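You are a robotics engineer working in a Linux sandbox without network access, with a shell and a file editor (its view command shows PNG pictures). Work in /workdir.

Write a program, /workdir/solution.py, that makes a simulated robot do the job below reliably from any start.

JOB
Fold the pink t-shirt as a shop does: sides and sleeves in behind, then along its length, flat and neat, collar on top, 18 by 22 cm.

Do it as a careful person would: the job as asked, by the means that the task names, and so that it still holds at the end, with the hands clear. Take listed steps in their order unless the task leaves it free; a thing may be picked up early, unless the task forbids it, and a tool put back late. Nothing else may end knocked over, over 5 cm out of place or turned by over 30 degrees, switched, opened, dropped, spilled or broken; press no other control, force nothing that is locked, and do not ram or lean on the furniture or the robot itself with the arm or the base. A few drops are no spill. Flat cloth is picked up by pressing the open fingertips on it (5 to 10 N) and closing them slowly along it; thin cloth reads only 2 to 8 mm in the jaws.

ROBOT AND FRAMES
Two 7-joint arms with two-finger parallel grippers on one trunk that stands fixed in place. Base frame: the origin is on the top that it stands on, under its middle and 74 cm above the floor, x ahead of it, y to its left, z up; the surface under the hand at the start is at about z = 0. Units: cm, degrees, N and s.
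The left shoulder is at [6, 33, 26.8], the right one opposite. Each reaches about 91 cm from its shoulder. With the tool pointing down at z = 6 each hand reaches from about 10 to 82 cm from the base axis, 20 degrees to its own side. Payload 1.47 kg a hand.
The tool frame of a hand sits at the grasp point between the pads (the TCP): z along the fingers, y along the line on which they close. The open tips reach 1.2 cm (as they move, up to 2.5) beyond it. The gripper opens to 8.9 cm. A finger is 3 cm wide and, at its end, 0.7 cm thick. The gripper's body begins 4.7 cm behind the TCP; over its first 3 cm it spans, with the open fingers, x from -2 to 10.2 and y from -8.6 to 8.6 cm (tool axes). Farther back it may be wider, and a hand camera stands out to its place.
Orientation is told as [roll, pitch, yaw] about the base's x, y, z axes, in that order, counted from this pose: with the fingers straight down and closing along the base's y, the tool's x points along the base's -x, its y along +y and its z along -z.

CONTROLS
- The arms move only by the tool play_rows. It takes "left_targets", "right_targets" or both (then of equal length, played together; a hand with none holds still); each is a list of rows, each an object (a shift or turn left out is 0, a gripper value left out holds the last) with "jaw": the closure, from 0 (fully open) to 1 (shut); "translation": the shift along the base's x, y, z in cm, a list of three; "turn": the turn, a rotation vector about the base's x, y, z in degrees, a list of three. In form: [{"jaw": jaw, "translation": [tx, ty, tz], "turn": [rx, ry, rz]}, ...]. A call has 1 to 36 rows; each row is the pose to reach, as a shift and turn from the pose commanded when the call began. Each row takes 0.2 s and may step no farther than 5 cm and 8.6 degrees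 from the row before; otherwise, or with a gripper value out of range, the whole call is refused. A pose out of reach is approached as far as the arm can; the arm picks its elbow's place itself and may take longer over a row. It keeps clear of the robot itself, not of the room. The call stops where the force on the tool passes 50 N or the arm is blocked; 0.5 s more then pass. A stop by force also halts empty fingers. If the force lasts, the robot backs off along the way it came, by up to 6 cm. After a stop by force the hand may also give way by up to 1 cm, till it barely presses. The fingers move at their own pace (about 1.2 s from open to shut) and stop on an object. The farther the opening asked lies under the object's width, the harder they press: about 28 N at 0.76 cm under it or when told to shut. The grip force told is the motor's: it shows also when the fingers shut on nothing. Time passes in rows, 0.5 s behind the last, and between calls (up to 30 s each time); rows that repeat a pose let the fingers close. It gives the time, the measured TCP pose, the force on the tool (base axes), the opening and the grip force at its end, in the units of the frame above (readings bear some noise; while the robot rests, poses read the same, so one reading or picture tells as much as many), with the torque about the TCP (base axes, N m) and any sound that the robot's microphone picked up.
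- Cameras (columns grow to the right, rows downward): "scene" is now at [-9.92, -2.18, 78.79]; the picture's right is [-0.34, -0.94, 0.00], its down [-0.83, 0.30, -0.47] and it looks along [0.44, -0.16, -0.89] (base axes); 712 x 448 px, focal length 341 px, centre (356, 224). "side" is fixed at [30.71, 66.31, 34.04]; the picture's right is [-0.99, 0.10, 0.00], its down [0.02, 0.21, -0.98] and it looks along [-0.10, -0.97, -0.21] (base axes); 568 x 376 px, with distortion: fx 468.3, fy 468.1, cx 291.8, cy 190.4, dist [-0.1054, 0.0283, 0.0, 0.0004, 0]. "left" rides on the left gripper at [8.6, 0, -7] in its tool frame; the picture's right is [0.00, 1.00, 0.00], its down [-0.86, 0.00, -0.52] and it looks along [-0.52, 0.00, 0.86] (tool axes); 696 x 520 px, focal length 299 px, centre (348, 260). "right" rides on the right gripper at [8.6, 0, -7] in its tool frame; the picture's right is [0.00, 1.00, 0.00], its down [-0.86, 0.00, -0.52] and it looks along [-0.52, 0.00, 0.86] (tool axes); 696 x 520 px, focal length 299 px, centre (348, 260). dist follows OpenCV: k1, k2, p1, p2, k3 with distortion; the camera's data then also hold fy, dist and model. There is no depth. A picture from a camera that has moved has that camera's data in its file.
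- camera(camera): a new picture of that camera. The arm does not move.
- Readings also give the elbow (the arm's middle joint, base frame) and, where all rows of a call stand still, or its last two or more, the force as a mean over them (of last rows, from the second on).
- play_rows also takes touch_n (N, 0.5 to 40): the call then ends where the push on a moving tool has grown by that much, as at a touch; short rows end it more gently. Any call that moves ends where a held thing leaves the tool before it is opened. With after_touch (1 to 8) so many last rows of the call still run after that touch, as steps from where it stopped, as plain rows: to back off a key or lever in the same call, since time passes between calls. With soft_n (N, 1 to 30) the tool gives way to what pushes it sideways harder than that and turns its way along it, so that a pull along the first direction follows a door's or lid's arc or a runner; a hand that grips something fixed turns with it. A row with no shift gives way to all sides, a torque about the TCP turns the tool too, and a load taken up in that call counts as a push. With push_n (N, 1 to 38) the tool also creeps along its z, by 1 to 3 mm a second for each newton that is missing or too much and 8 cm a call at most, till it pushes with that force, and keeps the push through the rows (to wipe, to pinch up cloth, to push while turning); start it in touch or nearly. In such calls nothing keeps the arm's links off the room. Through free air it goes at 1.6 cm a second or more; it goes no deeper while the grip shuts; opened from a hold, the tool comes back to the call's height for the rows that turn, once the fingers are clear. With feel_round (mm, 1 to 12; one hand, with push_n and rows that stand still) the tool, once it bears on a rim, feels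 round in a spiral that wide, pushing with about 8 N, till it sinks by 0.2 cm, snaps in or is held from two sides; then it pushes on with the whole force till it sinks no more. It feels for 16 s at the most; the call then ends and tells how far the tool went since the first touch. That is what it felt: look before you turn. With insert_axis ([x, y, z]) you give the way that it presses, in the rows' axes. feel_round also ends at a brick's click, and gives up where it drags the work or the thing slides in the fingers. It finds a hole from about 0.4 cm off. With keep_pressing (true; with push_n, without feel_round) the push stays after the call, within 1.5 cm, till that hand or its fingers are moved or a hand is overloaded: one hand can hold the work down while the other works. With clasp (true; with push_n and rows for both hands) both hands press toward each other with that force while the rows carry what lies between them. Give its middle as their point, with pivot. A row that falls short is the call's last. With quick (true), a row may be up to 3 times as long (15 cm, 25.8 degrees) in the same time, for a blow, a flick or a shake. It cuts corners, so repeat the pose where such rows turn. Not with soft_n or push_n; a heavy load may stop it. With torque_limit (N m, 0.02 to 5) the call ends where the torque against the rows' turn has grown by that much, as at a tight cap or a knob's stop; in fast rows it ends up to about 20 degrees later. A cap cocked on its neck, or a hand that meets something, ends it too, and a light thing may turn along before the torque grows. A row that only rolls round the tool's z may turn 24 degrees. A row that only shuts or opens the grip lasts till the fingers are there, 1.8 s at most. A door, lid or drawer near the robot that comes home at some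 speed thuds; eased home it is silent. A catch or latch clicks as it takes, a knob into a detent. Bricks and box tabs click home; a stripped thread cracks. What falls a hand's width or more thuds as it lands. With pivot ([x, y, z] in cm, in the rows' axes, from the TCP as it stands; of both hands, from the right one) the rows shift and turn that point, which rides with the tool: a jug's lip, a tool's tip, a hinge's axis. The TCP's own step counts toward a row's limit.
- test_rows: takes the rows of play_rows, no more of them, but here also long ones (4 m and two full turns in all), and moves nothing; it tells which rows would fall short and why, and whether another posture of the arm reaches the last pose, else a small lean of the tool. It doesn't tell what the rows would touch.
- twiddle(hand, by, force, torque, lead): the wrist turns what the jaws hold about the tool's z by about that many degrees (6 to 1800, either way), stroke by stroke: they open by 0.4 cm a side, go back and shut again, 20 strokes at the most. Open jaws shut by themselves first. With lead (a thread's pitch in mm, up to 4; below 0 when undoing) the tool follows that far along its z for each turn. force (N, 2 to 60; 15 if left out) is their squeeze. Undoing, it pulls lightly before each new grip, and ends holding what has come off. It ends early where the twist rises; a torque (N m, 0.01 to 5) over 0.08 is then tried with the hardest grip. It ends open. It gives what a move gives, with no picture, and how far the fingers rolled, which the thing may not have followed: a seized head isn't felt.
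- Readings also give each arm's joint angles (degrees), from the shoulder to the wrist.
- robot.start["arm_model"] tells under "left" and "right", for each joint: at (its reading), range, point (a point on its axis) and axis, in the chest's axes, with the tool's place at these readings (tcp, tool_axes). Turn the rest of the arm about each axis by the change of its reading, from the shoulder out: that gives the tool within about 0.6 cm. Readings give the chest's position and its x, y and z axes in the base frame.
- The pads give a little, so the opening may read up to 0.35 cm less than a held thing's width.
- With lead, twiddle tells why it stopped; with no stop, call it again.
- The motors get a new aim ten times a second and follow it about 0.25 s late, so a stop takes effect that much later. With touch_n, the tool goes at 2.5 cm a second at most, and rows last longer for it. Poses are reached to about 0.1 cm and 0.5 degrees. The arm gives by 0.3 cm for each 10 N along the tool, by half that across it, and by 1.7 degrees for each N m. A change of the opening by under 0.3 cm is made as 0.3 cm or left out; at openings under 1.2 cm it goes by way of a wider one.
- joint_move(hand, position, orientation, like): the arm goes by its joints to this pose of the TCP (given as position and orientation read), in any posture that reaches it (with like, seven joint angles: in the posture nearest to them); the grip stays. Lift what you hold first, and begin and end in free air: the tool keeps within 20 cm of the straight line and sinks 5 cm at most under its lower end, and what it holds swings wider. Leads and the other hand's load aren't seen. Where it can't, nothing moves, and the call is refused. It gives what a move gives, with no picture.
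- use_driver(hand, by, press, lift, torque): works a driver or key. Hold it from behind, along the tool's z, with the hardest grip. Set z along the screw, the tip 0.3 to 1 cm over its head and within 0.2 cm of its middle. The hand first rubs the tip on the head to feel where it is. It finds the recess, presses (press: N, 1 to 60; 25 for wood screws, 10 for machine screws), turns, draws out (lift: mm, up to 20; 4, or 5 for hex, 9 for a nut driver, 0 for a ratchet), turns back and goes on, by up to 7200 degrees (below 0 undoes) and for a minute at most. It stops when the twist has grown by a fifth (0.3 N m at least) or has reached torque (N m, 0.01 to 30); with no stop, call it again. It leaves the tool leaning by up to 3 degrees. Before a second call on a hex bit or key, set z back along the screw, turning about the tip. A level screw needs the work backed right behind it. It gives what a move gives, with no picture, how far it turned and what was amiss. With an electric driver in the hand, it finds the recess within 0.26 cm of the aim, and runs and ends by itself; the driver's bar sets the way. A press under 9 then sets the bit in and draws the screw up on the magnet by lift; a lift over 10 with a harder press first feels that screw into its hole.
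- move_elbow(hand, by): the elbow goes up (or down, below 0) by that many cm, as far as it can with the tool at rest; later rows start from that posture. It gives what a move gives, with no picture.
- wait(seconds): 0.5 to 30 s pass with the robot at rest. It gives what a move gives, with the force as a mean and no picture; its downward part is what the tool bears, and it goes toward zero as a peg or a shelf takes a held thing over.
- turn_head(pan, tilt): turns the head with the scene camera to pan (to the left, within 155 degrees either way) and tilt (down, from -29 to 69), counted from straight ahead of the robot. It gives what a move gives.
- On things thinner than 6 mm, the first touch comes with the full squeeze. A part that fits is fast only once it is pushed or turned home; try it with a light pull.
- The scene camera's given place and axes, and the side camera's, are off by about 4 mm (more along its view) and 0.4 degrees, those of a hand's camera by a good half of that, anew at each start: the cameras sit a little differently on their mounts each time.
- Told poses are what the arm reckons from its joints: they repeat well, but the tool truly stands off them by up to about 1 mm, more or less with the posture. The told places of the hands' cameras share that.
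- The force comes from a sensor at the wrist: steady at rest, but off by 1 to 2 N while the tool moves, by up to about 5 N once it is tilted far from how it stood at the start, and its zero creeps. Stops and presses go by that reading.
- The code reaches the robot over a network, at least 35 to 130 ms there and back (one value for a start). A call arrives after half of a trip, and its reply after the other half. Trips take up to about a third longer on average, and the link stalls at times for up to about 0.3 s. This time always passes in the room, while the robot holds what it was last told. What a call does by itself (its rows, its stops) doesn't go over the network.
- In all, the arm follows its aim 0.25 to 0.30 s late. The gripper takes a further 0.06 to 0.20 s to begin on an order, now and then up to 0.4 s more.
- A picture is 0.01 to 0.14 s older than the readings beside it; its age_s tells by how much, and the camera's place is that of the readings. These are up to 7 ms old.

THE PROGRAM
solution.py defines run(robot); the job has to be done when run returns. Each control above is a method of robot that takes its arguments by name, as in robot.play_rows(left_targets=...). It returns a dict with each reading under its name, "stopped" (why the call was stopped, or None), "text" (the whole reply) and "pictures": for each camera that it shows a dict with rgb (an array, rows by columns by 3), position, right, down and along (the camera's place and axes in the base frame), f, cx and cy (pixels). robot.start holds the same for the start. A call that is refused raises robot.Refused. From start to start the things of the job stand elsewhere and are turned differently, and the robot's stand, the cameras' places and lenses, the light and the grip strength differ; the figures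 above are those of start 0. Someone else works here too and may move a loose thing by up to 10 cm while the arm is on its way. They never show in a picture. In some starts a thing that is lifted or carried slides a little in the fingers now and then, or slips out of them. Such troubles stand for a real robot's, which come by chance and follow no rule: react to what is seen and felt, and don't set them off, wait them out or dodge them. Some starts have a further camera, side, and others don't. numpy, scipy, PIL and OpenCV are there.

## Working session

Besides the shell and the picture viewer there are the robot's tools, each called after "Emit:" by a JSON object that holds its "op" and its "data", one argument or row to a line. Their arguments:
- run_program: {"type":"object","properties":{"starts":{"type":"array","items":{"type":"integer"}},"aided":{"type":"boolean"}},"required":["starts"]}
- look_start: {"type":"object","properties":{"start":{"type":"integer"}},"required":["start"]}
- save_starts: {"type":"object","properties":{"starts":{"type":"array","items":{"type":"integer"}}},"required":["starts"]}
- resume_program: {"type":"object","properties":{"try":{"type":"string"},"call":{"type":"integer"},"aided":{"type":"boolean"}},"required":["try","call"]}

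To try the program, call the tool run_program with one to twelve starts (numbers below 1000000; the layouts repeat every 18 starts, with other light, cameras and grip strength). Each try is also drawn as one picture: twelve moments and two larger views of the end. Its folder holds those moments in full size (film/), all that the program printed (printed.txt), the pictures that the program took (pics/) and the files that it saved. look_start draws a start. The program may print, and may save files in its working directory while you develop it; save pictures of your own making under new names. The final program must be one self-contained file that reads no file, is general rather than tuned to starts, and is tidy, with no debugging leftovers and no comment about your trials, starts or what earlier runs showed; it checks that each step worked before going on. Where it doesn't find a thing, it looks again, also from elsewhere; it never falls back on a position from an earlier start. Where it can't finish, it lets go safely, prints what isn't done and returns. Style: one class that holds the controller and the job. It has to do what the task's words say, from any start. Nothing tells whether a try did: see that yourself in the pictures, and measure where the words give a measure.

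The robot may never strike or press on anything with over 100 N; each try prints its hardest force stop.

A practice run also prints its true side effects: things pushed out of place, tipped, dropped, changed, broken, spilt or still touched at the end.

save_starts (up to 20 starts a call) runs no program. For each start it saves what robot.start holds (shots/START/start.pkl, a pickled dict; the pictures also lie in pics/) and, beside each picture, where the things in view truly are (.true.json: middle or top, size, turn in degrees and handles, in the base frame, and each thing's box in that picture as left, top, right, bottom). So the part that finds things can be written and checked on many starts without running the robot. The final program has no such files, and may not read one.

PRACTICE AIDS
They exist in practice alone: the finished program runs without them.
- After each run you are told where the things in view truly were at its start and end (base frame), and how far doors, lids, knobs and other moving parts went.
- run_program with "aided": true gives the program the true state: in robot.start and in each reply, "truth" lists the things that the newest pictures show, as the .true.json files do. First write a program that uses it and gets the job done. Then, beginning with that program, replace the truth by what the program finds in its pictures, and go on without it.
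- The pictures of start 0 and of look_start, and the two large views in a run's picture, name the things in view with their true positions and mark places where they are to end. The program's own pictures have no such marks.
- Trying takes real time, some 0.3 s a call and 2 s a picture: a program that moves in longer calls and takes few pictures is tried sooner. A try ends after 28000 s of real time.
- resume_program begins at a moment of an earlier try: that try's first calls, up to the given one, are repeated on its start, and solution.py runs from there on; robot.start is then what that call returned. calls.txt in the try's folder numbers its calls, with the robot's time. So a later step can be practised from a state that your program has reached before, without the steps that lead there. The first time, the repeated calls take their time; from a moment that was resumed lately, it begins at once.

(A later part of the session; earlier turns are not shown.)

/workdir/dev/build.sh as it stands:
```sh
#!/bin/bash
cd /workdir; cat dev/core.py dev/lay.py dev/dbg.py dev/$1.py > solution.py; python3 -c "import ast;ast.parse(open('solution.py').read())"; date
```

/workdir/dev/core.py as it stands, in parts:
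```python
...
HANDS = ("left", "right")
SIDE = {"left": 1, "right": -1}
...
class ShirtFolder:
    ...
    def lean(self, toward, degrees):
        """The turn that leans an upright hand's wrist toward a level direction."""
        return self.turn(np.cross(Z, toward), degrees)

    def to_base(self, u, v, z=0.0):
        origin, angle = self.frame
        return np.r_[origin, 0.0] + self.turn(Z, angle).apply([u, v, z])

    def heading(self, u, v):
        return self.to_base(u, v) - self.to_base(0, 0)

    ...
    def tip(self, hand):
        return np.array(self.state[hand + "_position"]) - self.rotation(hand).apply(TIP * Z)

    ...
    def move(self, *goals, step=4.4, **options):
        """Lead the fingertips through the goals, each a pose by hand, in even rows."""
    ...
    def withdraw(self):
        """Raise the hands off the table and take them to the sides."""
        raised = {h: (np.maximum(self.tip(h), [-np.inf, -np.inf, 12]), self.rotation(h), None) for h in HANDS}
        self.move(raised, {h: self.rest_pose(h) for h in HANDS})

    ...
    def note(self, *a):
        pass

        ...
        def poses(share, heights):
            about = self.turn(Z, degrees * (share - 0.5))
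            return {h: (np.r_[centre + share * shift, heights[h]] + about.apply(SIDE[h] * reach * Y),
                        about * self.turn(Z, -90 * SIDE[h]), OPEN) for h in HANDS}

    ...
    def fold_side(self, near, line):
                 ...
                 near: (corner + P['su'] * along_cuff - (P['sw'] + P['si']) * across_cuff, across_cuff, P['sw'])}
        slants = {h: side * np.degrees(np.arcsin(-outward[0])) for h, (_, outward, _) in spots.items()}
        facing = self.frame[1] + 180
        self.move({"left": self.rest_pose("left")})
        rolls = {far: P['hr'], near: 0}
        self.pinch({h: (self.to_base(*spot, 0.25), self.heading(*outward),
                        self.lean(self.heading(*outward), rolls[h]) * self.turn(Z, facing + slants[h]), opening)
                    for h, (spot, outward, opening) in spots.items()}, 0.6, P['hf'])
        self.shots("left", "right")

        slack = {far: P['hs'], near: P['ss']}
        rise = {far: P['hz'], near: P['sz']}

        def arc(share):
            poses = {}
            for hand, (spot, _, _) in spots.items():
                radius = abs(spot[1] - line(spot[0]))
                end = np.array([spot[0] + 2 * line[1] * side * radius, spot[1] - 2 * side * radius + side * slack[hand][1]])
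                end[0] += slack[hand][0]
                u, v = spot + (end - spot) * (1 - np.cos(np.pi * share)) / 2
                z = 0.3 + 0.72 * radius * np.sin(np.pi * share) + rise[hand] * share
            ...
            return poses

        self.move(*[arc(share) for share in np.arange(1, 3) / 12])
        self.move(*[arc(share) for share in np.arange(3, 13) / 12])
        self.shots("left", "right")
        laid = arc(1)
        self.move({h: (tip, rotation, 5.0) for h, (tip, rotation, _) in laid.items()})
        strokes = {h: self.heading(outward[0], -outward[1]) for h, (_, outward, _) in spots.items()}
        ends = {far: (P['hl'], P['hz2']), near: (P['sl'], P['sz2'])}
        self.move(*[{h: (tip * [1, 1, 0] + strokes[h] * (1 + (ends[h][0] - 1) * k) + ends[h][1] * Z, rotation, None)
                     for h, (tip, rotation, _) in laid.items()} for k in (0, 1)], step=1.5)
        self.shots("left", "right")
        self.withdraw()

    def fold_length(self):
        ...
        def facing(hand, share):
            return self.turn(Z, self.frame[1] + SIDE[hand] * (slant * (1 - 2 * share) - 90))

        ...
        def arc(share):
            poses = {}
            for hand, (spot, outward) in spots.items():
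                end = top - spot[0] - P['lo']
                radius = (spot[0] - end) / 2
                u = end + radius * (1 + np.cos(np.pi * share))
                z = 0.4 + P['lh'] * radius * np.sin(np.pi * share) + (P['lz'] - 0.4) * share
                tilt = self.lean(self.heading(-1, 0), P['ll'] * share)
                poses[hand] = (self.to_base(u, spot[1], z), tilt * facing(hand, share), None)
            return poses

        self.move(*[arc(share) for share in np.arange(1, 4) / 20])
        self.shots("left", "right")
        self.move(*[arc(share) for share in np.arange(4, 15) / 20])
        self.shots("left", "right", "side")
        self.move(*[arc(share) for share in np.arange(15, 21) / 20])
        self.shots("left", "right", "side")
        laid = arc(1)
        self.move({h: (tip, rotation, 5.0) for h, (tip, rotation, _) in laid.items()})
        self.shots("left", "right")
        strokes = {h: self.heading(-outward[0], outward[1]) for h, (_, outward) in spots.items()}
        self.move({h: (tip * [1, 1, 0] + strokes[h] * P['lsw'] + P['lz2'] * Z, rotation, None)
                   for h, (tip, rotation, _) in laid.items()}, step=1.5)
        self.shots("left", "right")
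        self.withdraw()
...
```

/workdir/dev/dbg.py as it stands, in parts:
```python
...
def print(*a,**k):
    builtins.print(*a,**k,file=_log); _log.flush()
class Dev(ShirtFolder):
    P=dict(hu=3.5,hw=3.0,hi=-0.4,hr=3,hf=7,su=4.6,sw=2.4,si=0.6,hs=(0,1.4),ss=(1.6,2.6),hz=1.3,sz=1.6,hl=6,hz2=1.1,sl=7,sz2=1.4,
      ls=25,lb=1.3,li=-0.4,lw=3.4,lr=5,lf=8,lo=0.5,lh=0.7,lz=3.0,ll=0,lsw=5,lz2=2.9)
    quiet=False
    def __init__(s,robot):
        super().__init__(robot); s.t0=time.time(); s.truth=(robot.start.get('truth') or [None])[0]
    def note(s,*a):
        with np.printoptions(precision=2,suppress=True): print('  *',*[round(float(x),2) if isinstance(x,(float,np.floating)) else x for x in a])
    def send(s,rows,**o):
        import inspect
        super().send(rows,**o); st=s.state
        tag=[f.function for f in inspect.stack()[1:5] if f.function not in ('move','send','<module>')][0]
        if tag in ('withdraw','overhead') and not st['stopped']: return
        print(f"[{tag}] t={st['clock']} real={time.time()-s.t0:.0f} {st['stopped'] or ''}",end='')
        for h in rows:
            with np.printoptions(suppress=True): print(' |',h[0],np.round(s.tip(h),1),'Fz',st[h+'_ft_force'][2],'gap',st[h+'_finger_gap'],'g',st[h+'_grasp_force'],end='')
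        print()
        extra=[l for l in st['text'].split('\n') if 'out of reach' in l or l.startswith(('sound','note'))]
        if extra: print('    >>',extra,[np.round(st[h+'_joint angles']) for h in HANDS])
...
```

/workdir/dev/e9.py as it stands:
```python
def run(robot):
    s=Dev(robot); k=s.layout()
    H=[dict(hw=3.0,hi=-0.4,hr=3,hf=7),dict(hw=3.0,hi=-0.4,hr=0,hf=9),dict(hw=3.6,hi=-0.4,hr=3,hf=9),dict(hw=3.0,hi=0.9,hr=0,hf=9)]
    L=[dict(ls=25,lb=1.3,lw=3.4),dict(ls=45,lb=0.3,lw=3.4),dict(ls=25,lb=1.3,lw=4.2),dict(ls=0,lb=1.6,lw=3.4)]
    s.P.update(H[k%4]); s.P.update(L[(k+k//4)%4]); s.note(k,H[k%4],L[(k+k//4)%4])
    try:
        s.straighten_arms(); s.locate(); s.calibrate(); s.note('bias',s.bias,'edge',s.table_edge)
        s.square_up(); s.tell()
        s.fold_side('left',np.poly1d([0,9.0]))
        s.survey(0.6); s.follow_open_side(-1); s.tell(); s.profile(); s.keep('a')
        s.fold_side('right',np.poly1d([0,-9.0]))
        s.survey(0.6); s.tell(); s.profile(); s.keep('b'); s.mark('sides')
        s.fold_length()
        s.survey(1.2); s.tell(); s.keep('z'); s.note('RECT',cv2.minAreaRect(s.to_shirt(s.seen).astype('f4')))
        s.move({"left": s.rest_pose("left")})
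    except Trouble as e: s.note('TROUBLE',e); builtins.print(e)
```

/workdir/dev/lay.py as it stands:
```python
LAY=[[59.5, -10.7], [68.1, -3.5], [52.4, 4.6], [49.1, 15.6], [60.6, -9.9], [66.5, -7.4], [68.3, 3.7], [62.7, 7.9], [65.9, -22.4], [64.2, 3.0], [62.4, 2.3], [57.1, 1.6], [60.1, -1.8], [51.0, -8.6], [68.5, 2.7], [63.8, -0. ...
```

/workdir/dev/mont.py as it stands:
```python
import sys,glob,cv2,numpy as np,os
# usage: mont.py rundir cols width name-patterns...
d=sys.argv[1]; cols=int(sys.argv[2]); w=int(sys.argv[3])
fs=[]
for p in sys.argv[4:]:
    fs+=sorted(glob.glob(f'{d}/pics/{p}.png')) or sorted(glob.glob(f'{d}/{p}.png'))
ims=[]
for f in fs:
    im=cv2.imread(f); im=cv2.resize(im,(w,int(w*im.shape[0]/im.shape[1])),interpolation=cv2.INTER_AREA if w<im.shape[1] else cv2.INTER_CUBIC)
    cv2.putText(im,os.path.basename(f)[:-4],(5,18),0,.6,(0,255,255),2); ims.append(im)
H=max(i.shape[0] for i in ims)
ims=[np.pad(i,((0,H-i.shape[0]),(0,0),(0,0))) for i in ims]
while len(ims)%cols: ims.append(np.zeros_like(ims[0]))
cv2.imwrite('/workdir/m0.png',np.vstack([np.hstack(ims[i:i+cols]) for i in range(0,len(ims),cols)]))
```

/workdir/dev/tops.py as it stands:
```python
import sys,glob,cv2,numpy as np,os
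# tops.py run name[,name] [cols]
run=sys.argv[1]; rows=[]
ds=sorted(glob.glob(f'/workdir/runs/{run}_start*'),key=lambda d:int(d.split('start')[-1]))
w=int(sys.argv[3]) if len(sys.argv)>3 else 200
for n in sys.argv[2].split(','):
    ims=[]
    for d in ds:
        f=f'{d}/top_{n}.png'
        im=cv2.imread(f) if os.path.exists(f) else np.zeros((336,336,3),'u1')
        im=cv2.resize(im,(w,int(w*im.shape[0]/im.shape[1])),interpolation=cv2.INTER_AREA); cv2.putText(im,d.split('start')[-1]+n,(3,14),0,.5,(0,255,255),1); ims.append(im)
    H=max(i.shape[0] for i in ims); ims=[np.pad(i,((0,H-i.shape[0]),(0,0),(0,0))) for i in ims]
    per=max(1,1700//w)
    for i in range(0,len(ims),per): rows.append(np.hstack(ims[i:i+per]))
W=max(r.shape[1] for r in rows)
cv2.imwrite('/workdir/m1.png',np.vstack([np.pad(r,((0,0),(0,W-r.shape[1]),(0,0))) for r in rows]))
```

View /workdir/m0.png

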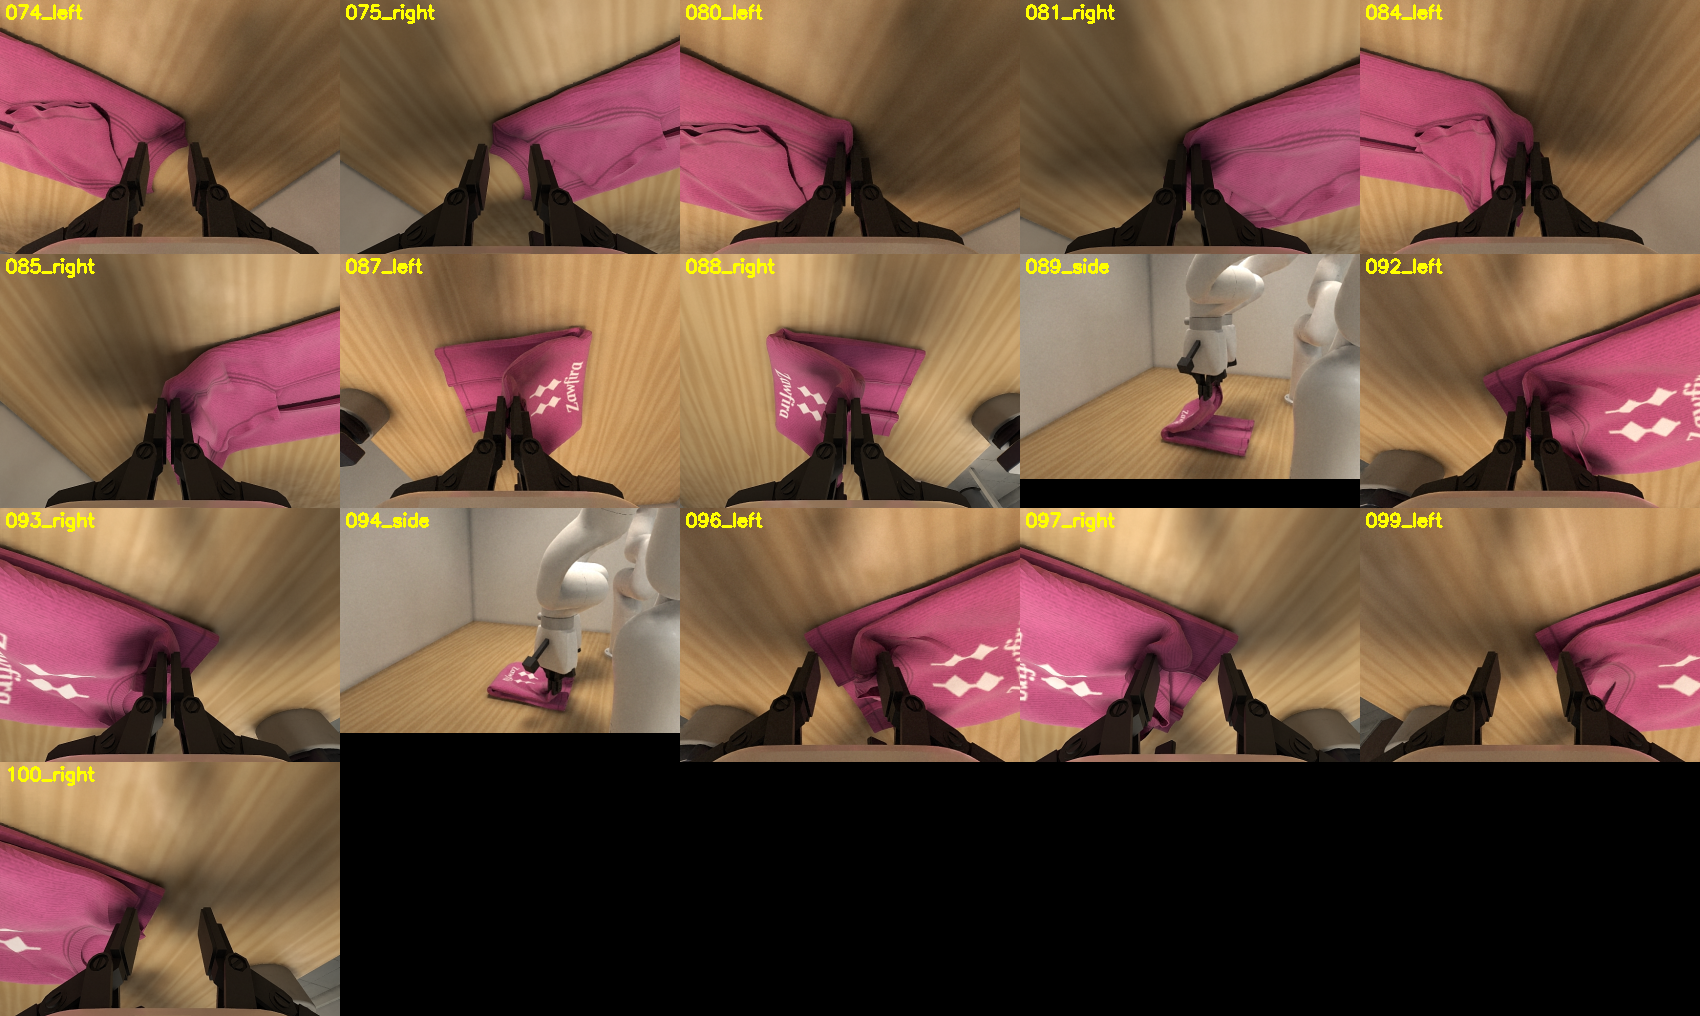

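View /workdir/m1.png

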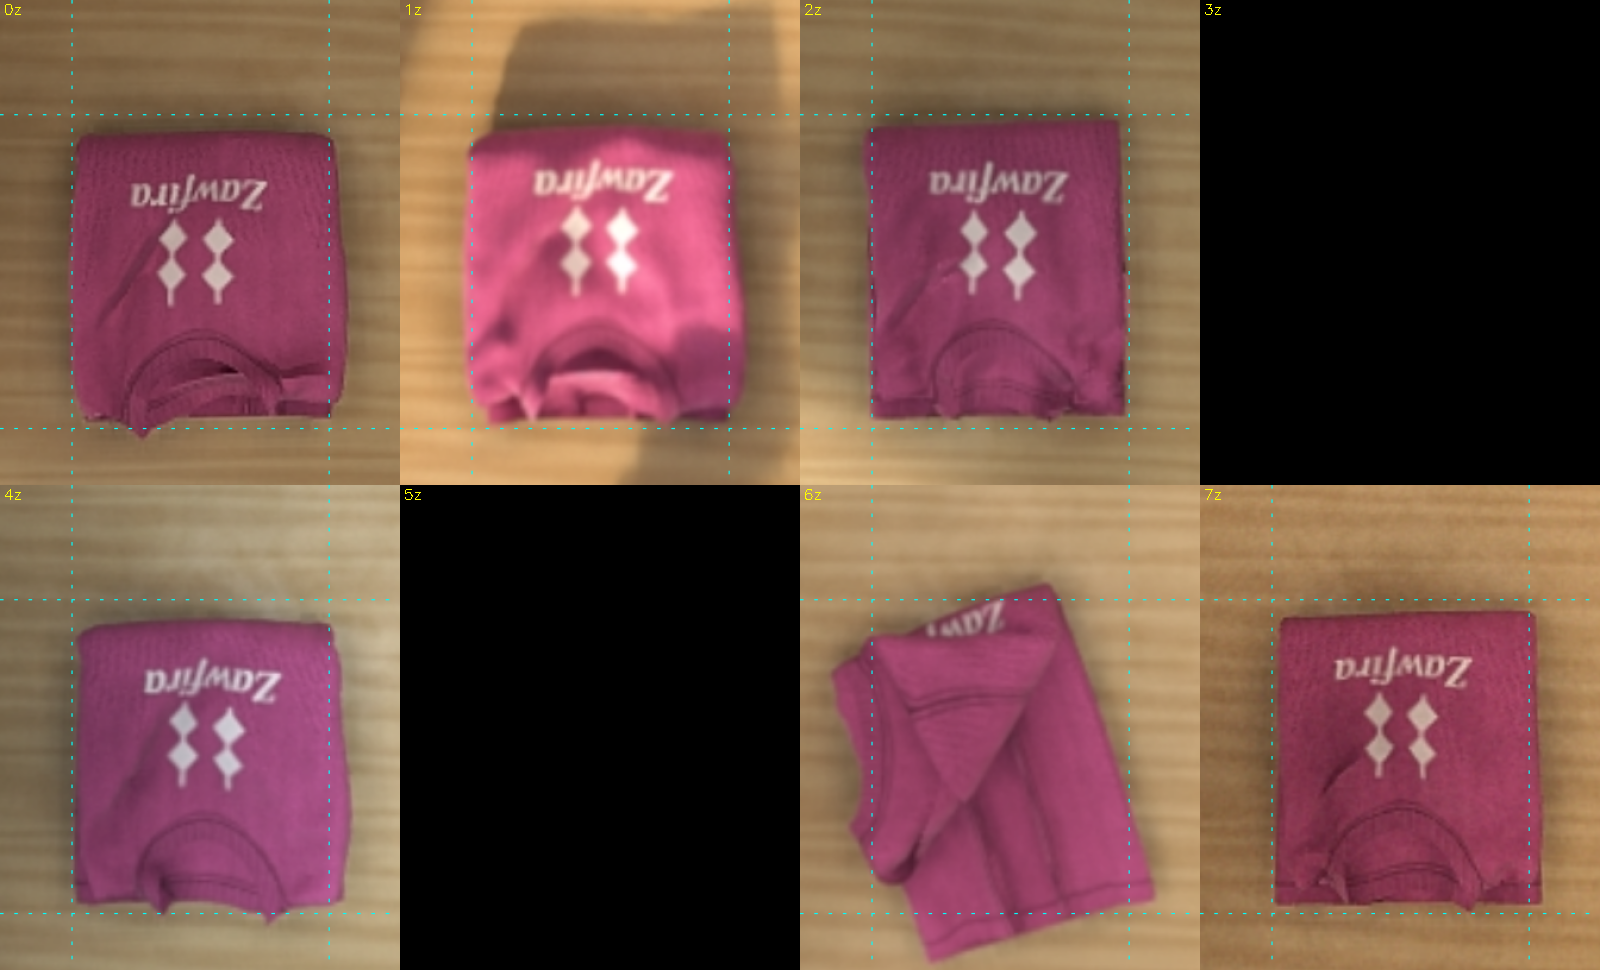

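```bash
cd /workdir && tail -6 runs/013_start3/log.txt | cut -c1-250; tail -5 runs/013_start5/log.txt | cut -c1-250; grep -h spots runs/013_start*/log.txt | tr -d '\n'; echo; for i in 0 1 2 3 4 5 6 7; do grep -E "side -?1" runs/013_start$i/log.txt | sed -n '1p;3p;4p' | python3 -c "
import sys,re,numpy as np
L=[np.array(re.findall(r'-?\d+\.\d*',l),float) for l in sys.stdin]
print($i,'first',L[0][[0,3,6,8,10]],'width',(L[1]-L[2])[[0,3,6,8,10]].round(1))"; done; ls runs/013_start3/film; python3 dev/mont.py runs/013_start3 3 560 'film/*1[01]*' 'film/*end*'
```

```text
[fold_length] t=103.7 real=342  | l [25.   7.2 13.1] Fz 0.4 gap 0.0 g 0.0 | r [24.9 -7.  13. ] Fz 0.2 gap 0.2 g 10.8
[fold_length] t=106.0 real=359  | l [17.   7.3  3. ] Fz 0.2 gap 0.0 g 0.1 | r [17.1 -6.8  3. ] Fz -0.1 gap 0.2 g 10.4
[fold_length] t=107.8 real=371  | l [17.1  7.3  3. ] Fz 0.2 gap 5.0 g 0.0 | r [17.1 -6.8  3. ] Fz 0.1 gap 5.0 g 0.0
[fold_length] t=110.3 real=382  | l [12.1  7.4  2.9] Fz 0.2 gap 5.0 g 0.1 | r [12.  -6.9  2.8] Fz 0.3 gap 5.0 g 0.0
[withdraw] t=112.8 real=385 stopped in row 8 (right hand): the arm was blocked (forearm on something outside); the commanded pose is now the measured one | l [17.9 14.7 15.5] Fz 0.2 gap 8.88 g 0.1 | r [ 17.9 -14.2  15.5] Fz 0.2 gap 8.88 g 0.0
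  * TROUBLE the left hand fell short (stopped in row 8 (right hand): the arm was blocked (forearm on something outside); the commanded pose is now the measured one)
[press] t=95.7 real=299  | l [62.4  6.6  0.1] Fz 8.1 gap 4.24 g 1.3 | r [62.6 -4.9  0.1] Fz 8.7 gap 4.29 g 1.5
[pinch] t=97.9 real=314  | l [60.8  5.9  0.3] Fz 10.3 gap 0.35 g 27.9 | r [61.  -4.1  0.4] Fz 10.3 gap 0.51 g 4.0
[fold_length] t=99.9 real=331  | l [58.3  6.5  5.8] Fz 0.3 gap 0.32 g 28.5 | r [58.6 -4.6  5.8] Fz -0.9 gap 0.32 g 27.8
[fold_length] t=101.0 real=342 stopped in row 2 (left hand): the arm was blocked (hand on the other arm); the commanded pose is now the measured one | l [58.4  6.4  6.5] Fz 2.7 gap 0.32 g 27.8 | r [58.5 -4.5  6.5] Fz 2.2 gap 0.32 g 27.8
  * TROUBLE the left hand fell short (stopped in row 2 (left hand): the arm was blocked (hand on the other arm); the commanded pose is now the measured one)
  * spots [40.19  5.85] [39.89 -6.89]  * spots [40.49  6.35] [40.46 -6.78]  * spots [39.75  5.72] [40.06 -5.62]  * spots [41.26  6.76] [41.09 -7.42]  * spots [40.19  5.54] [40.33 -6.  ]  * spots [40.06  5.78] [40.53 -3.93]  * spots [40.97  6.45] [40.63 -7.44]  * spots [40.2   5.77] [39.73 -6.65]
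0 first [8.5 8.5 8.5 8.7 8.9] width [17.4 17.4 17.5 17.8 18.1]
1 first [8.  8.5 9.1 9.3 9.4] width [17.1 17.4 17.9 18.2 18.4]
2 first [9.1 9.2 9.3 9.1 9.1] width [17.9 18.1 17.9 17.6 17.2]
3 first [8.9 9.1 9.1 9.  9. ] width [18.  18.1 17.9 17.9 17.8]
4 first [9.2 8.7 8.5 8.5 8.7] width [18.6 17.7 17.1 17.1 16.8]
5 first [8.1 8.6 8.6 8.6 8.3] width [17.  17.2 17.  16.5 15.7]
6 first [7.8 8.3 8.6 8.7 8.8] width [16.8 17.1 17.3 17.3 17.5]
7 first [9.1 8.5 8.5 8.7 8.9] width [18.7 17.6 17.5 17.7 17.7]
00_0s.png
01_9s.png
02_16s.png
03_28s.png
04_42s.png
05_54s.png
06_59s.png
07_70s.png
08_84s.png
09_97s.png
10_104s.png
11_113s.png
```

View /workdir/runs/013_start3/film.png

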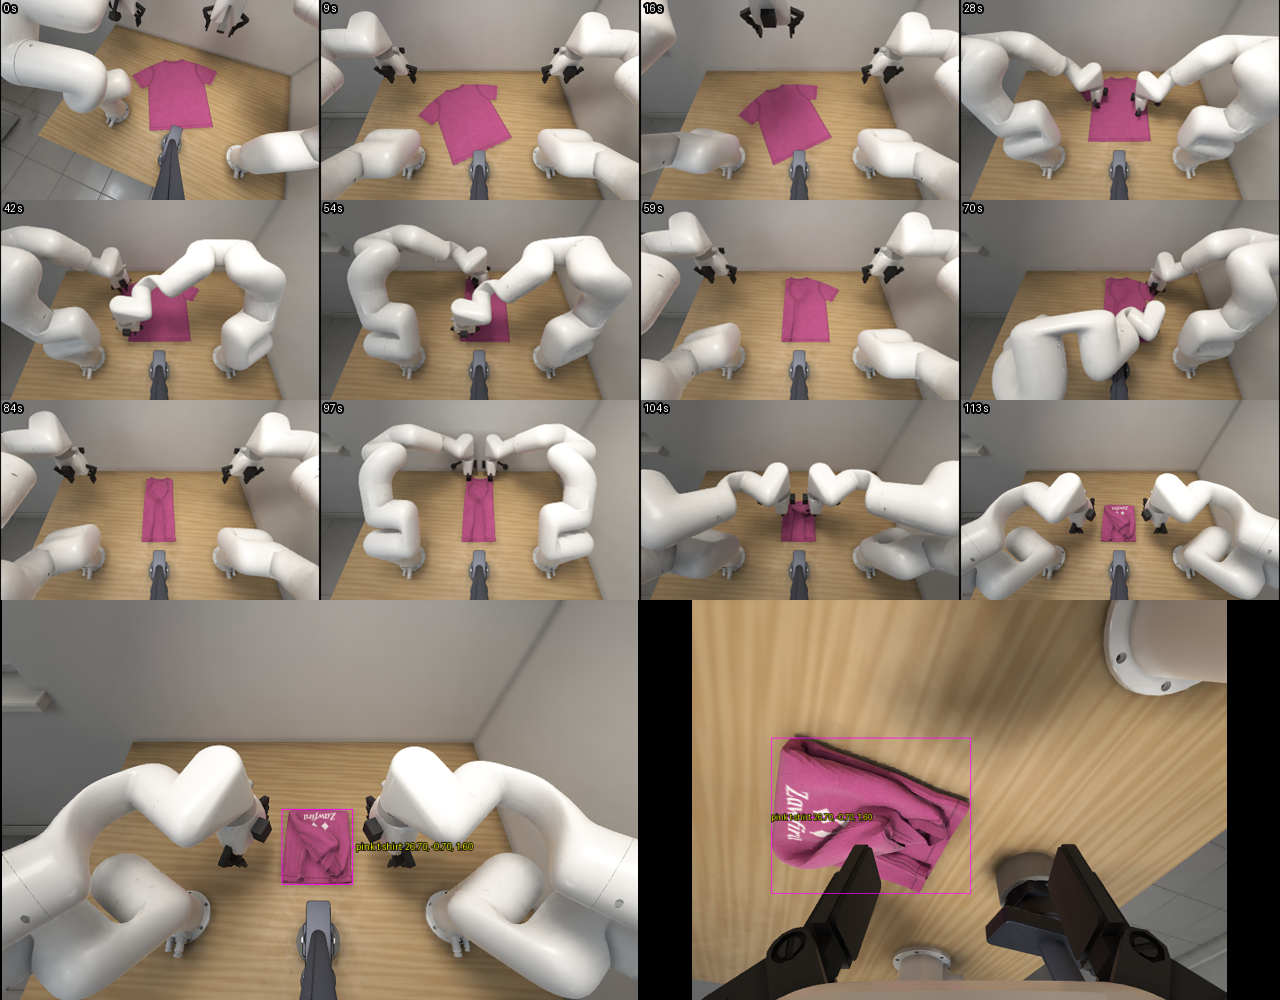

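```bash
cd /workdir && python3 - <<'EOF'
s=open('dev/core.py').read()
s=s.replace('''                tilt = self.lean(self.heading(-1, 0), P['ll'] * share)
                poses[hand] = (self.to_base(u, spot[1], z), tilt * facing(hand, share), None)''','''                tilt = self.lean(self.heading(-1, 0), P['ll'] * share) * self.lean(self.heading(0, SIDE[hand]), P['lside'])
                poses[hand] = (self.to_base(u, spot[1] + SIDE[hand] * P['lspread'], z), tilt * facing(hand, share), None)''')
s=s.replace('''np.sin(np.pi * share) + (P['lz'] - 0.4) * share''','''np.sin(np.pi * share) ** P['lp'] + (P['lz'] - 0.4) * share''')
s=s.replace('''        self.shots("left", "right")
        self.withdraw()

    def shots''','''        self.shots("left", "right")
        self.move(*[{h: (self.tip(h) + [dx, SIDE[h] * dy, 9], facing(h, 1), None) for h in HANDS} for dx, dy in ((0, 0), (20, 4))])
        self.withdraw()

    def shots''')
s=s.replace("ends = {far: (P['hl'], P['hz2']), near: (P['sl'], P['sz2'])}","ends = {far: (P['hl'], P['hz2']), near: (P['sl'], P['sz2'] + extra)}")
s=s.replace("rise = {far: P['hz'], near: P['sz']}","extra = P['sx'] if near == 'right' else 0\n        rise = {far: P['hz'], near: P['sz'] + extra}")
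s=s.replace('''        self.move(*[arc(share) for share in np.arange(1, 4) / 20])
        self.shots("left", "right")
        self.move(*[arc(share) for share in np.arange(4, 15) / 20])
        self.shots("left", "right", "side")
''','''        self.move(*[arc(share) for share in np.arange(1, 4) / 20])
        self.move(*[arc(share) for share in np.arange(4, 11) / 20])
        self.shots("left", "side")
        self.move(*[arc(share) for share in np.arange(11, 15) / 20])
        self.shots("left", "right", "side")
''')
open('dev/core.py','w').write(s)
d=open('dev/dbg.py').read()
d=d.replace("hw=3.0,hi=-0.4,hr=3,hf=7","hw=3.0,hi=0.9,hr=0,hf=9,sx=0.3,lside=5,lspread=0.3,lp=0.6").replace("ls=25,lb=1.3","ls=35,lb=0.8")
d=d.replace("        if tag in ('withdraw'","        s.elb=[min(s.elb[0],st['right_elbow'][1]),max(s.elb[1],st['left_elbow'][1])]\n        if tag in ('withdraw'").replace("    quiet=False","    quiet=False; elb=[0,0]")
d=d.replace("'g',st[h+'_grasp_force'],end='')","'g',st[h+'_grasp_force'],'e',round(st[h+'_elbow'][1]),end='')")
open('dev/dbg.py','w').write(d)
e=open('dev/e9.py').read()
a=e.index("    H=["); b=e.index("    try:")
e=e[:a]+'''    H=[dict(sl=5.5,sz2=1.4),dict(sl=7,sz2=1.7,sz=1.8),dict(sw=3.0,si=-0.4,sl=6,sz2=1.4,ss=(1.6,3.4),hi=-0.4,hs=(0,3.0))]
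    L=[dict(lh=0.2,ll=0),dict(lh=0.35,ll=0),dict(lh=0.2,ll=20,lz=2.6,lz2=2.6),dict(lh=0.1,ll=0)]
    li={2:1,3:0,11:3,4:2,7:2,10:2}.get(k,k%4)
    s.P.update(H[k%3]); s.P.update(L[li]); s.note(k,H[k%3],L[li])
'''+e[b:]
open('dev/e9.py','w').write(e)
EOF
cat > dev/sum.py <<'EOF'
import sys,glob,re,numpy as np
for d in sorted(glob.glob(f'/workdir/runs/{sys.argv[1]}_start*'),key=lambda d:int(d.split('start')[-1])):
    T=open(d+'/log.txt').read().split('\n')
    print('==',d.split('start')[-1],T[0][4:].replace("'",'').replace(': ','='))
    gaps=[re.findall(r'gap ([\d.]+)',l) for l in T if l.startswith('[pinch')]
    S=[np.array(re.findall(r'-?\d+\.\d*',l),float) for l in T if re.match(r'  \* side -?1',l)]
    out='   gaps '+' '.join('/'.join(g) for g in gaps)
    if len(S)>=4: out+=f' first {S[0][[0,5,10]]} width {(S[-2]-S[-1])[[0,5,10]].round(1)}'
    e=[int(x) for l in T for x in re.findall(r' e (-?\d+)',l)]
    print(out,'elb',min(e,default=0),max(e,default=0))
    tr=[l for l in T if '* truth' in l]
    if tr: print('  ',tr[-1][10:].replace(', ',' '),*[re.sub(r'(\d\.\d)\d+',r'\1',l[4:]) for l in T if 'RECT' in l],*[l[:150] for l in T if 'TROUBLE' in l])
EOF
dev/build.sh e9
```

```text
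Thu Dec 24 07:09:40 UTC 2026
```

Emit:
{"op": "run_program", "data": {
  "starts": [0,1,2,3,4,5,6,7,8,9,10,11],
  "aided": true
}}

```text
start 0: the program ran to its end; ended at 122 s after 90 calls; force stops 0; side effects: none; picture: runs/014_start0/film.png
truly, at the start (base frame, cm): pink t-shirt middle [39.4, -8.0, 0.2], its own corners (two of the hem, then the upper outer ends) [[14.2, -21.4, 0.2], [18.7, 11.6, 0.2], [54.2, 15.5, 0.3], [47.4, -34.5, 0.3]], the middle of its top edge [59.5, -10.7, 0.2], 100% lying open
truly, at the end (base frame, cm): pink t-shirt middle [27.8, 0.0, 1.3], its own corners (two of the hem, then the upper outer ends) [[14.8, -3.2, 1.8], [13.8, 2.2, 1.9], [26.8, -5.4, 2.1], [31.6, 2.9, 1.6]], the middle of its top edge [20.7, 0.5, 1.5], 29% lying open

start 1: the program ran to its end; ended at 119 s after 90 calls; force stops 0; side effects: none; picture: runs/014_start1/film.png
truly, at the start (base frame, cm): pink t-shirt middle [47.9, -2.0, 0.2], its own corners (two of the hem, then the upper outer ends) [[23.6, -17.0, 0.2], [26.0, 16.2, 0.2], [61.2, 22.3, 0.3], [57.6, -28.0, 0.3]], the middle of its top edge [68.1, -3.5, 0.2], 100% lying open
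truly, at the end (base frame, cm): pink t-shirt middle [31.4, -0.1, 1.3], its own corners (two of the hem, then the upper outer ends) [[20.6, -1.7, 1.7], [21.2, 4.0, 2.3], [28.6, -5.9, 1.6], [32.5, 3.0, 1.0]], the middle of its top edge [21.6, -0.1, 1.1], 25% lying open

start 2: the program ran to its end; ended at 129 s after 90 calls; force stops 0; side effects: none; picture: runs/014_start2/film.png
truly, at the start (base frame, cm): pink t-shirt middle [33.1, -1.6, 0.2], its own corners (two of the hem, then the upper outer ends) [[16.1, -24.5, 0.2], [6.0, 7.2, 0.2], [36.4, 25.9, 0.3], [51.7, -22.2, 0.3]], the middle of its top edge [52.4, 4.6, 0.2], 100% lying open
truly, at the end (base frame, cm): pink t-shirt middle [25.6, 0.5, 1.3], its own corners (two of the hem, then the upper outer ends) [[14.4, -4.3, 1.7], [14.1, 3.3, 1.6], [23.1, -1.3, 1.1], [28.0, 2.3, 0.8]], the middle of its top edge [15.8, 1.3, 0.8], 29% lying open

start 3: the program ran to its end; ended at 129 s after 90 calls; force stops 0; side effects: none; picture: runs/014_start3/film.png
truly, at the start (base frame, cm): pink t-shirt middle [30.7, 7.2, 0.2], its own corners (two of the hem, then the upper outer ends) [[16.6, -17.6, 0.2], [2.7, 12.6, 0.2], [30.5, 34.9, 0.3], [51.6, -11.0, 0.2]], the middle of its top edge [49.1, 15.6, 0.2], 100% lying open
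truly, at the end (base frame, cm): pink t-shirt middle [23.3, 0.2, 1.3], its own corners (two of the hem, then the upper outer ends) [[9.6, -1.6, 1.7], [9.6, 3.5, 1.9], [23.6, -6.1, 1.9], [25.9, 3.6, 0.8]], the middle of its top edge [17.3, 0.3, 0.7], 28% lying open

start 4: the program ran to its end; ended at 126 s after 90 calls; force stops 0; side effects: none; picture: runs/014_start4/film.png
truly, at the start (base frame, cm): pink t-shirt middle [40.7, -6.0, 0.2], its own corners (two of the hem, then the upper outer ends) [[14.8, -17.9, 0.2], [21.1, 14.7, 0.2], [56.8, 16.6, 0.3], [47.2, -33.0, 0.3]], the middle of its top edge [60.6, -9.9, 0.2], 100% lying open
truly, at the end (base frame, cm): pink t-shirt middle [29.5, 0.1, 1.5], its own corners (two of the hem, then the upper outer ends) [[15.8, -2.3, 1.8], [15.8, 3.2, 2.4], [29.7, -6.4, 2.1], [34.3, 3.2, 1.9]], the middle of its top edge [22.3, 0.2, 0.9], 29% lying open

start 5: the program ran to its end; ended at 123 s after 90 calls; force stops 0; side effects: none; picture: runs/014_start5/film.png
truly, at the start (base frame, cm): pink t-shirt middle [47.1, -1.7, 0.2], its own corners (two of the hem, then the upper outer ends) [[20.2, -11.1, 0.2], [29.6, 20.9, 0.2], [65.3, 19.3, 0.3], [50.9, -29.1, 0.3]], the middle of its top edge [66.5, -7.4, 0.2], 100% lying open
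truly, at the end (base frame, cm): pink t-shirt middle [32.4, 1.5, 1.3], its own corners (two of the hem, then the upper outer ends) [[20.7, -3.3, 1.8], [20.3, 4.0, 1.7], [31.0, 1.7, 1.2], [35.4, 4.0, 1.1]], the middle of its top edge [22.8, 3.4, 1.4], 30% lying open

start 6: the program ran to its end; ended at 113 s after 87 calls; force stops 0; side effects: none; picture: runs/014_start6/film.png
truly, at the start (base frame, cm): pink t-shirt middle [48.2, 0.9, 0.2], its own corners (two of the hem, then the upper outer ends) [[27.6, -18.8, 0.2], [23.0, 14.2, 0.2], [56.1, 27.5, 0.3], [63.0, -22.5, 0.3]], the middle of its top edge [68.3, 3.7, 0.2], 100% lying open
truly, at the end (base frame, cm): pink t-shirt middle [29.3, -0.4, 1.3], its own corners (two of the hem, then the upper outer ends) [[15.4, -3.9, 1.8], [15.1, 1.8, 1.9], [29.4, -6.6, 1.9], [33.7, 3.0, 1.3]], the middle of its top edge [21.8, -0.4, 1.5], 29% lying open
the left hand fell short (stopped in row 8 (right hand): the arm was blocked (forearm on something outside); the commanded pose is now the measured one)

start 7: the program ran to its end; ended at 120 s after 87 calls; force stops 0; side effects: none; picture: runs/014_start7/film.png
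truly, at the start (base frame, cm): pink t-shirt middle [43.1, 2.9, 0.2], its own corners (two of the hem, then the upper outer ends) [[24.8, -19.0, 0.2], [16.5, 13.2, 0.2], [47.9, 30.1, 0.3], [60.5, -18.7, 0.3]], the middle of its top edge [62.7, 7.9, 0.2], 100% lying open
truly, at the end (base frame, cm): pink t-shirt middle [29.4, -0.3, 1.4], its own corners (two of the hem, then the upper outer ends) [[15.9, -3.8, 1.7], [15.7, 3.1, 1.8], [28.6, -6.4, 2.4], [33.9, 2.2, 0.8]], the middle of its top edge [21.8, 0.2, 0.6], 29% lying open
the left hand fell short (stopped in row 8 (right hand): the arm was blocked (forearm on something outside); the commanded pose is now the measured one)

start 8: the program ran to its end; ended at 123 s after 90 calls; force stops 0; side effects: none; picture: runs/014_start8/film.png
truly, at the start (base frame, cm): pink t-shirt middle [46.9, -15.5, 0.2], its own corners (two of the hem, then the upper outer ends) [[19.4, -23.3, 0.2], [30.8, 8.0, 0.2], [66.3, 4.3, 0.3], [49.0, -43.1, 0.4]], the middle of its top edge [65.9, -22.4, 0.2], 100% lying open
truly, at the end (base frame, cm): pink t-shirt middle [30.4, 0.0, 1.3], its own corners (two of the hem, then the upper outer ends) [[17.9, -5.4, 1.8], [17.2, 2.5, 1.7], [28.7, -3.3, 1.7], [35.9, 0.2, 1.0]], the middle of its top edge [21.7, 0.2, 0.7], 30% lying open

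start 9: the program ran to its end; ended at 119 s after 90 calls; force stops 0; side effects: none; picture: runs/014_start9/film.png
truly, at the start (base frame, cm): pink t-shirt middle [44.4, -1.5, 0.2], its own corners (two of the hem, then the upper outer ends) [[25.5, -22.8, 0.2], [18.1, 9.7, 0.2], [50.1, 25.7, 0.3], [61.1, -23.6, 0.3]], the middle of its top edge [64.2, 3.0, 0.2], 100% lying open
truly, at the end (base frame, cm): pink t-shirt middle [31.2, 0.8, 1.4], its own corners (two of the hem, then the upper outer ends) [[20.4, -1.2, 1.7], [20.0, 3.6, 1.8], [27.6, -2.6, 2.3], [33.6, 2.9, 0.9]], the middle of its top edge [21.1, 0.8, 1.6], 26% lying open

start 10: the program ran to its end; ended at 130 s after 90 calls; force stops 0; side effects: none; picture: runs/014_start10/film.png
truly, at the start (base frame, cm): pink t-shirt middle [42.1, 2.0, 0.2], its own corners (two of the hem, then the upper outer ends) [[19.2, -14.9, 0.2], [18.8, 18.4, 0.2], [53.3, 27.4, 0.3], [53.8, -23.0, 0.2]], the middle of its top edge [62.4, 2.3, 0.2], 100% lying open
truly, at the end (base frame, cm): pink t-shirt middle [28.8, 0.5, 1.4], its own corners (two of the hem, then the upper outer ends) [[14.5, -1.7, 1.8], [15.1, 4.4, 3.0], [29.3, -5.3, 2.9], [34.5, 1.4, 0.5]], the middle of its top edge [21.6, 0.8, 1.4], 31% lying open

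start 11: the program ran to its end; ended at 121 s after 90 calls; force stops 0; side effects: none; picture: runs/014_start11/film.png
truly, at the start (base frame, cm): pink t-shirt middle [37.1, -1.7, 0.2], its own corners (two of the hem, then the upper outer ends) [[16.9, -21.9, 0.2], [11.6, 11.0, 0.2], [44.4, 25.1, 0.3], [52.5, -24.7, 0.3]], the middle of its top edge [57.1, 1.6, 0.2], 100% lying open
truly, at the end (base frame, cm): pink t-shirt middle [11.7, 0.1, 1.1], its own corners (two of the hem, then the upper outer ends) [[-8.3, -4.3, 1.5], [-9.1, 1.3, 1.8], [21.8, -1.1, 3.7], [17.9, 4.2, 2.5]], the middle of its top edge [17.3, 0.0, 3.3], 40% lying open
```

```bash
cd /workdir; python3 dev/sum.py 014; python3 dev/tops.py 014 b,z 140; tail -4 runs/014_start6/log.txt | cut -c1-250
```

```text
== 0 0 {sl=5.5, sz2=1.4} {lh=0.2, ll=0}
   gaps 0.48/0.36 0.44/0.36 0.4/0.36 first [8.2 8.6 9.1] width [16.8 17.4 17.6] elb -33 40
   [[-4.4 -4.0] [-5.5 1.4] [7.6 -6.0] [12.3 2.4]] [ 1.4 -0.2] z [1.8 1.9 2.1 1.6] 1.5 4.3 0.29 RECT ((6.1, -0.4), (23.6, 18.5), 1.2)
== 1 1 {sl=7, sz2=1.7, sz=1.8} {lh=0.35, ll=0}
   gaps 0.43/0.43 0.41/0.43 0.35/0.43 first [8.2 8.6 9. ] width [17.3 17.6 17.7] elb -33 42
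   [[0.3 -2.3] [0.8 3.4] [8.4 -6.4] [12.1 2.6]] [ 1.3 -0.7] z [1.7 2.3 1.6 1.0] 1.1 3.8 0.25 RECT ((10.3, -0.7), (18.6, 21.2), 89.3)
== 2 2 {sw=3.0, si=-0.4, sl=6, sz2=1.4, ss=(1.6, 3.4), hi=-0.4, hs=(0, 3.0)} {lh=0.35, ll=0}
   gaps 0.39/0.39 0.43/0.39 0.35/0.31 first [9.1 9.3 9. ] width [18.8 18.9 17.6] elb -38 40
   [[0.1 -4.8] [-0.3 2.8] [8.7 -1.7] [13.6 1.9]] [1.4 0.8] z [1.7 1.6 1.1 0.8] 0.8 3.7 0.29 RECT ((10.1, -0.1), (21.3, 19.8), 2.0)
== 3 3 {sl=5.5, sz2=1.4} {lh=0.2, ll=0}
   gaps 0.4/0.44 0.48/0.44 0.44/0.32 first [8.3 8.7 8.5] width [17.1 17.6 17.2] elb -39 39
   [[-4.7 -2.1] [-4.7 3.0] [9.3 -6.6] [11.6 3.1]] [ 3.  -0.2] z [1.7 1.9 1.9 0.8] 0.7 3.9 0.28 RECT ((6.6, -0.0), (18.6, 23.2), 89.5)
== 4 4 {sl=7, sz2=1.7, sz=1.8} {lh=0.2, ll=20, lz=2.6, lz2=2.6}
   gaps 0.39/0.39 0.39/0.37 0.44/0.44 first [8.5 8.5 8.2] width [17.5 17.1 16.7] elb -36 50
   [[-4.1 -3.1] [-4.2 2.4] [9.8 -6.9] [14.3 2.7]] [ 2.3 -0.5] z [1.8 2.4 2.1 1.9] 0.9 4.1 0.29 RECT ((6.7, -0.5), (23.5, 17.7), 1.3)
== 5 5 {sw=3.0, si=-0.4, sl=6, sz2=1.4, ss=(1.6, 3.4), hi=-0.4, hs=(0, 3.0)} {lh=0.35, ll=0}
   gaps 0.43/0.41 0.41/0.35 0.41/0.35 first [9.2 9.3 8.6] width [19.1 19.1 16.7] elb -33 43
   [[0.5 -4.3] [-0.1 3.0] [10.7 1.0] [15.0 3.4]] [2.4 2.5] z [1.8 1.7 1.2 1.1] 1.4 4.0 0.3 RECT ((10.8, 0.7), (22.4, 21.1), 2.6)
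== 6 6 {sl=5.5, sz2=1.4} {lh=0.2, ll=20, lz=2.6, lz2=2.6}
   gaps 0.46/0.34 0.46/0.46 0.42/0.3 first [8.2 8.5 8.6] width [17.1 17.1 17.2] elb -47 48
   [[0.6 -3.5] [0.3 2.0] [33.6 -7.0] [34.1 5.9]] [42.9 -0.2] z [1.8 1.9 0.7 2.5] 0.2 2.9 0.52   * TROUBLE the left hand fell short (stopped in row 8 (right hand): the arm was blocked (forearm on something outside); the commanded pose is now the
== 7 7 {sl=7, sz2=1.7, sz=1.8} {lh=0.2, ll=20, lz=2.6, lz2=2.6}
   gaps 0.39/0.45 0.48/0.36 0.48/0.33 first [9.  8.6 8.8] width [17.9 17.6 17.3] elb -47 48
   [[0.4 -3.2] [0.1 3.3] [33.9 -6.7] [34.3 5.8]] [42.9  0. ] z [1.8 1.9 1.0 2.0] 0.2 2.7 0.52   * TROUBLE the left hand fell short (stopped in row 8 (right hand): the arm was blocked (forearm on something outside); the commanded pose is now the
== 8 8 {sw=3.0, si=-0.4, sl=6, sz2=1.4, ss=(1.6, 3.4), hi=-0.4, hs=(0, 3.0)} {lh=0.2, ll=0}
   gaps 0.4/0.4 0.43/0.43 0.31/0.37 first [9.2 9.4 9.8] width [19.  18.8 18.8] elb -34 48
   [[-2.3 -5.7] [-3.1 2.2] [8.5 -3.5] [15.6 0.0]] [ 1.4 -0.1] z [1.8 1.7 1.7 1.0] 0.7 3.6 0.3 RECT ((8.4, 0.2), (22.9, 20.9), 5.5)
== 9 9 {sl=5.5, sz2=1.4} {lh=0.35, ll=0}
   gaps 0.43/0.32 0.48/0.43 0.41/0.43 first [9.1 9.1 9.9] width [17.3 17.4 17.2] elb -34 40
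   [[0.4 -1.3] [-0.0 3.5] [7.5 -2.7] [13.6 2.8]] [1.1 0.7] z [1.7 1.8 2.3 0.9] 1.6 3.7 0.26 RECT ((10.5, 1.4), (21.1, 19.5), 0.3)
== 10 10 {sl=7, sz2=1.7, sz=1.8} {lh=0.2, ll=20, lz=2.6, lz2=2.6}
   gaps 0.47/0.36 0.39/0.36 0.36/0.36 first [8.8 8.8 8.9] width [17.7 17.6 17.4] elb -36 51
   [[-5.4 -2.9] [-4.9 3.3] [9.5 -6.1] [14.5 0.7]] [ 1.7 -0.2] z [1.8 3.0 2.9 0.5] 1.4 4.2 0.31 RECT ((6.1, -0.6), (24.1, 19.1), 2.3)
== 11 11 {sw=3.0, si=-0.4, sl=6, sz2=1.4, ss=(1.6, 3.4), hi=-0.4, hs=(0, 3.0)} {lh=0.1, ll=0}
   gaps 0.45/0.38 0.49/0.35 0.35/0.49 first [9.2 9.3 9.3] width [18.  18.4 18. ] elb -38 40
   [[-22.5 -4.9] [-23.3 0.7] [7.6 -1.5] [3.7 3.8]] [ 3.1 -0.4] z [1.5 1.8 3.7 2.5] 3.3 5.3 0.4 RECT ((-6.9, -1.0), (33.9, 19.4), 3.6)
[fold_length] t=106.7 real=544  | l [19.4  8.8  2.6] Fz 0.1 gap 4.98 g 0.0 e 36 | r [19.7 -9.7  2.6] Fz 0.6 gap 5.02 g 0.0 e -37
[fold_length] t=109.8 real=547  | l [39.2 12.7 11.6] Fz 0.1 gap 4.98 g 0.0 e 34 | r [ 39.6 -13.6  11.6] Fz 0.2 gap 5.02 g 0.1 e -34
[withdraw] t=113.0 real=550 stopped in row 8 (right hand): the arm was blocked (forearm on something outside); the commanded pose is now the measured one | l [34.4 32.3 23.9] Fz 0.0 gap 8.89 g 0.0 e 48 | r [ 34.5 -32.2  23.9] Fz 0.1 gap 8.89 g 0.1 e 
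  * TROUBLE the left hand fell short (stopped in row 8 (right hand): the arm was blocked (forearm on something outside); the commanded pose is now the measured one)
```

View /workdir/m1.png

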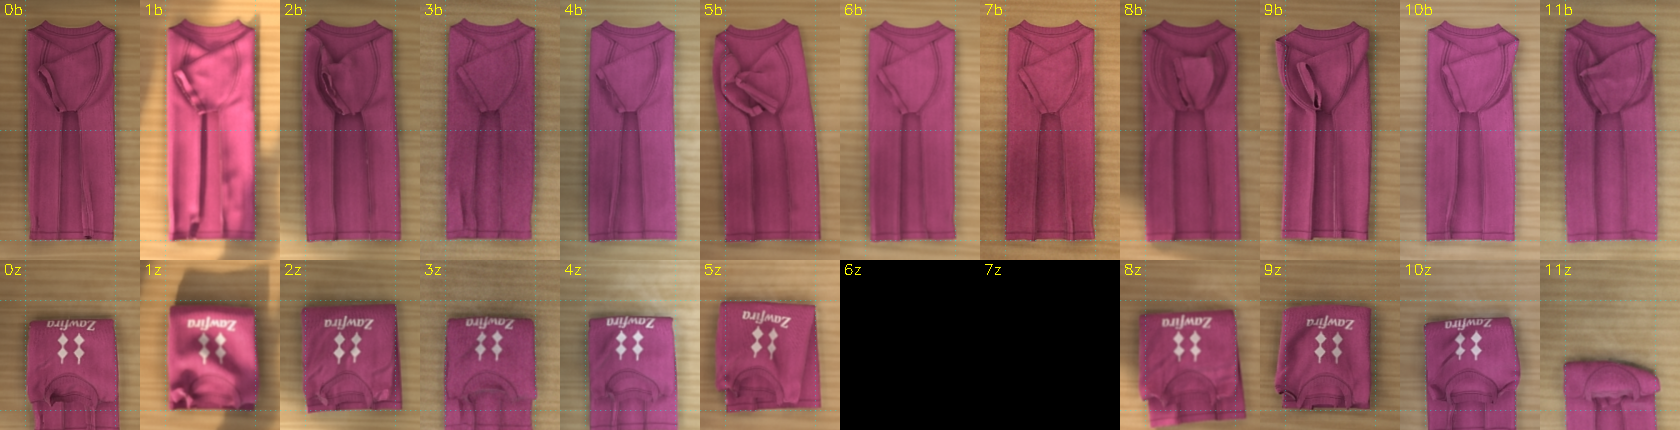

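```bash
cd /workdir && python3 - <<'EOF'
import cv2,numpy as np,glob
r1=[cv2.imread(f'runs/014_start{i}/top_b.png')[:330] for i in (1,4,7,10,0)]
r2=[cv2.imread(f'runs/014_start{i}/top_z.png')[60:390] for i in (1,2,9,4,10)]
r3=[]
for i in (1,2,9):
    fs=sorted(glob.glob(f'runs/014_start{i}/pics/*_side.png'))[-3:]
    print(fs)
    r3.append(np.hstack([cv2.imread(f)[80:376] for f in fs])[:,:1680])
cv2.imwrite('m0.png',np.vstack([np.hstack(r1),np.hstack(r2)]+r3[:2]))
EOF
```

```text
['runs/014_start1/pics/086_side.png', 'runs/014_start1/pics/090_side.png', 'runs/014_start1/pics/094_side.png']
['runs/014_start2/pics/087_side.png', 'runs/014_start2/pics/091_side.png', 'runs/014_start2/pics/096_side.png']
['runs/014_start9/pics/086_side.png', 'runs/014_start9/pics/090_side.png', 'runs/014_start9/pics/094_side.png']
```

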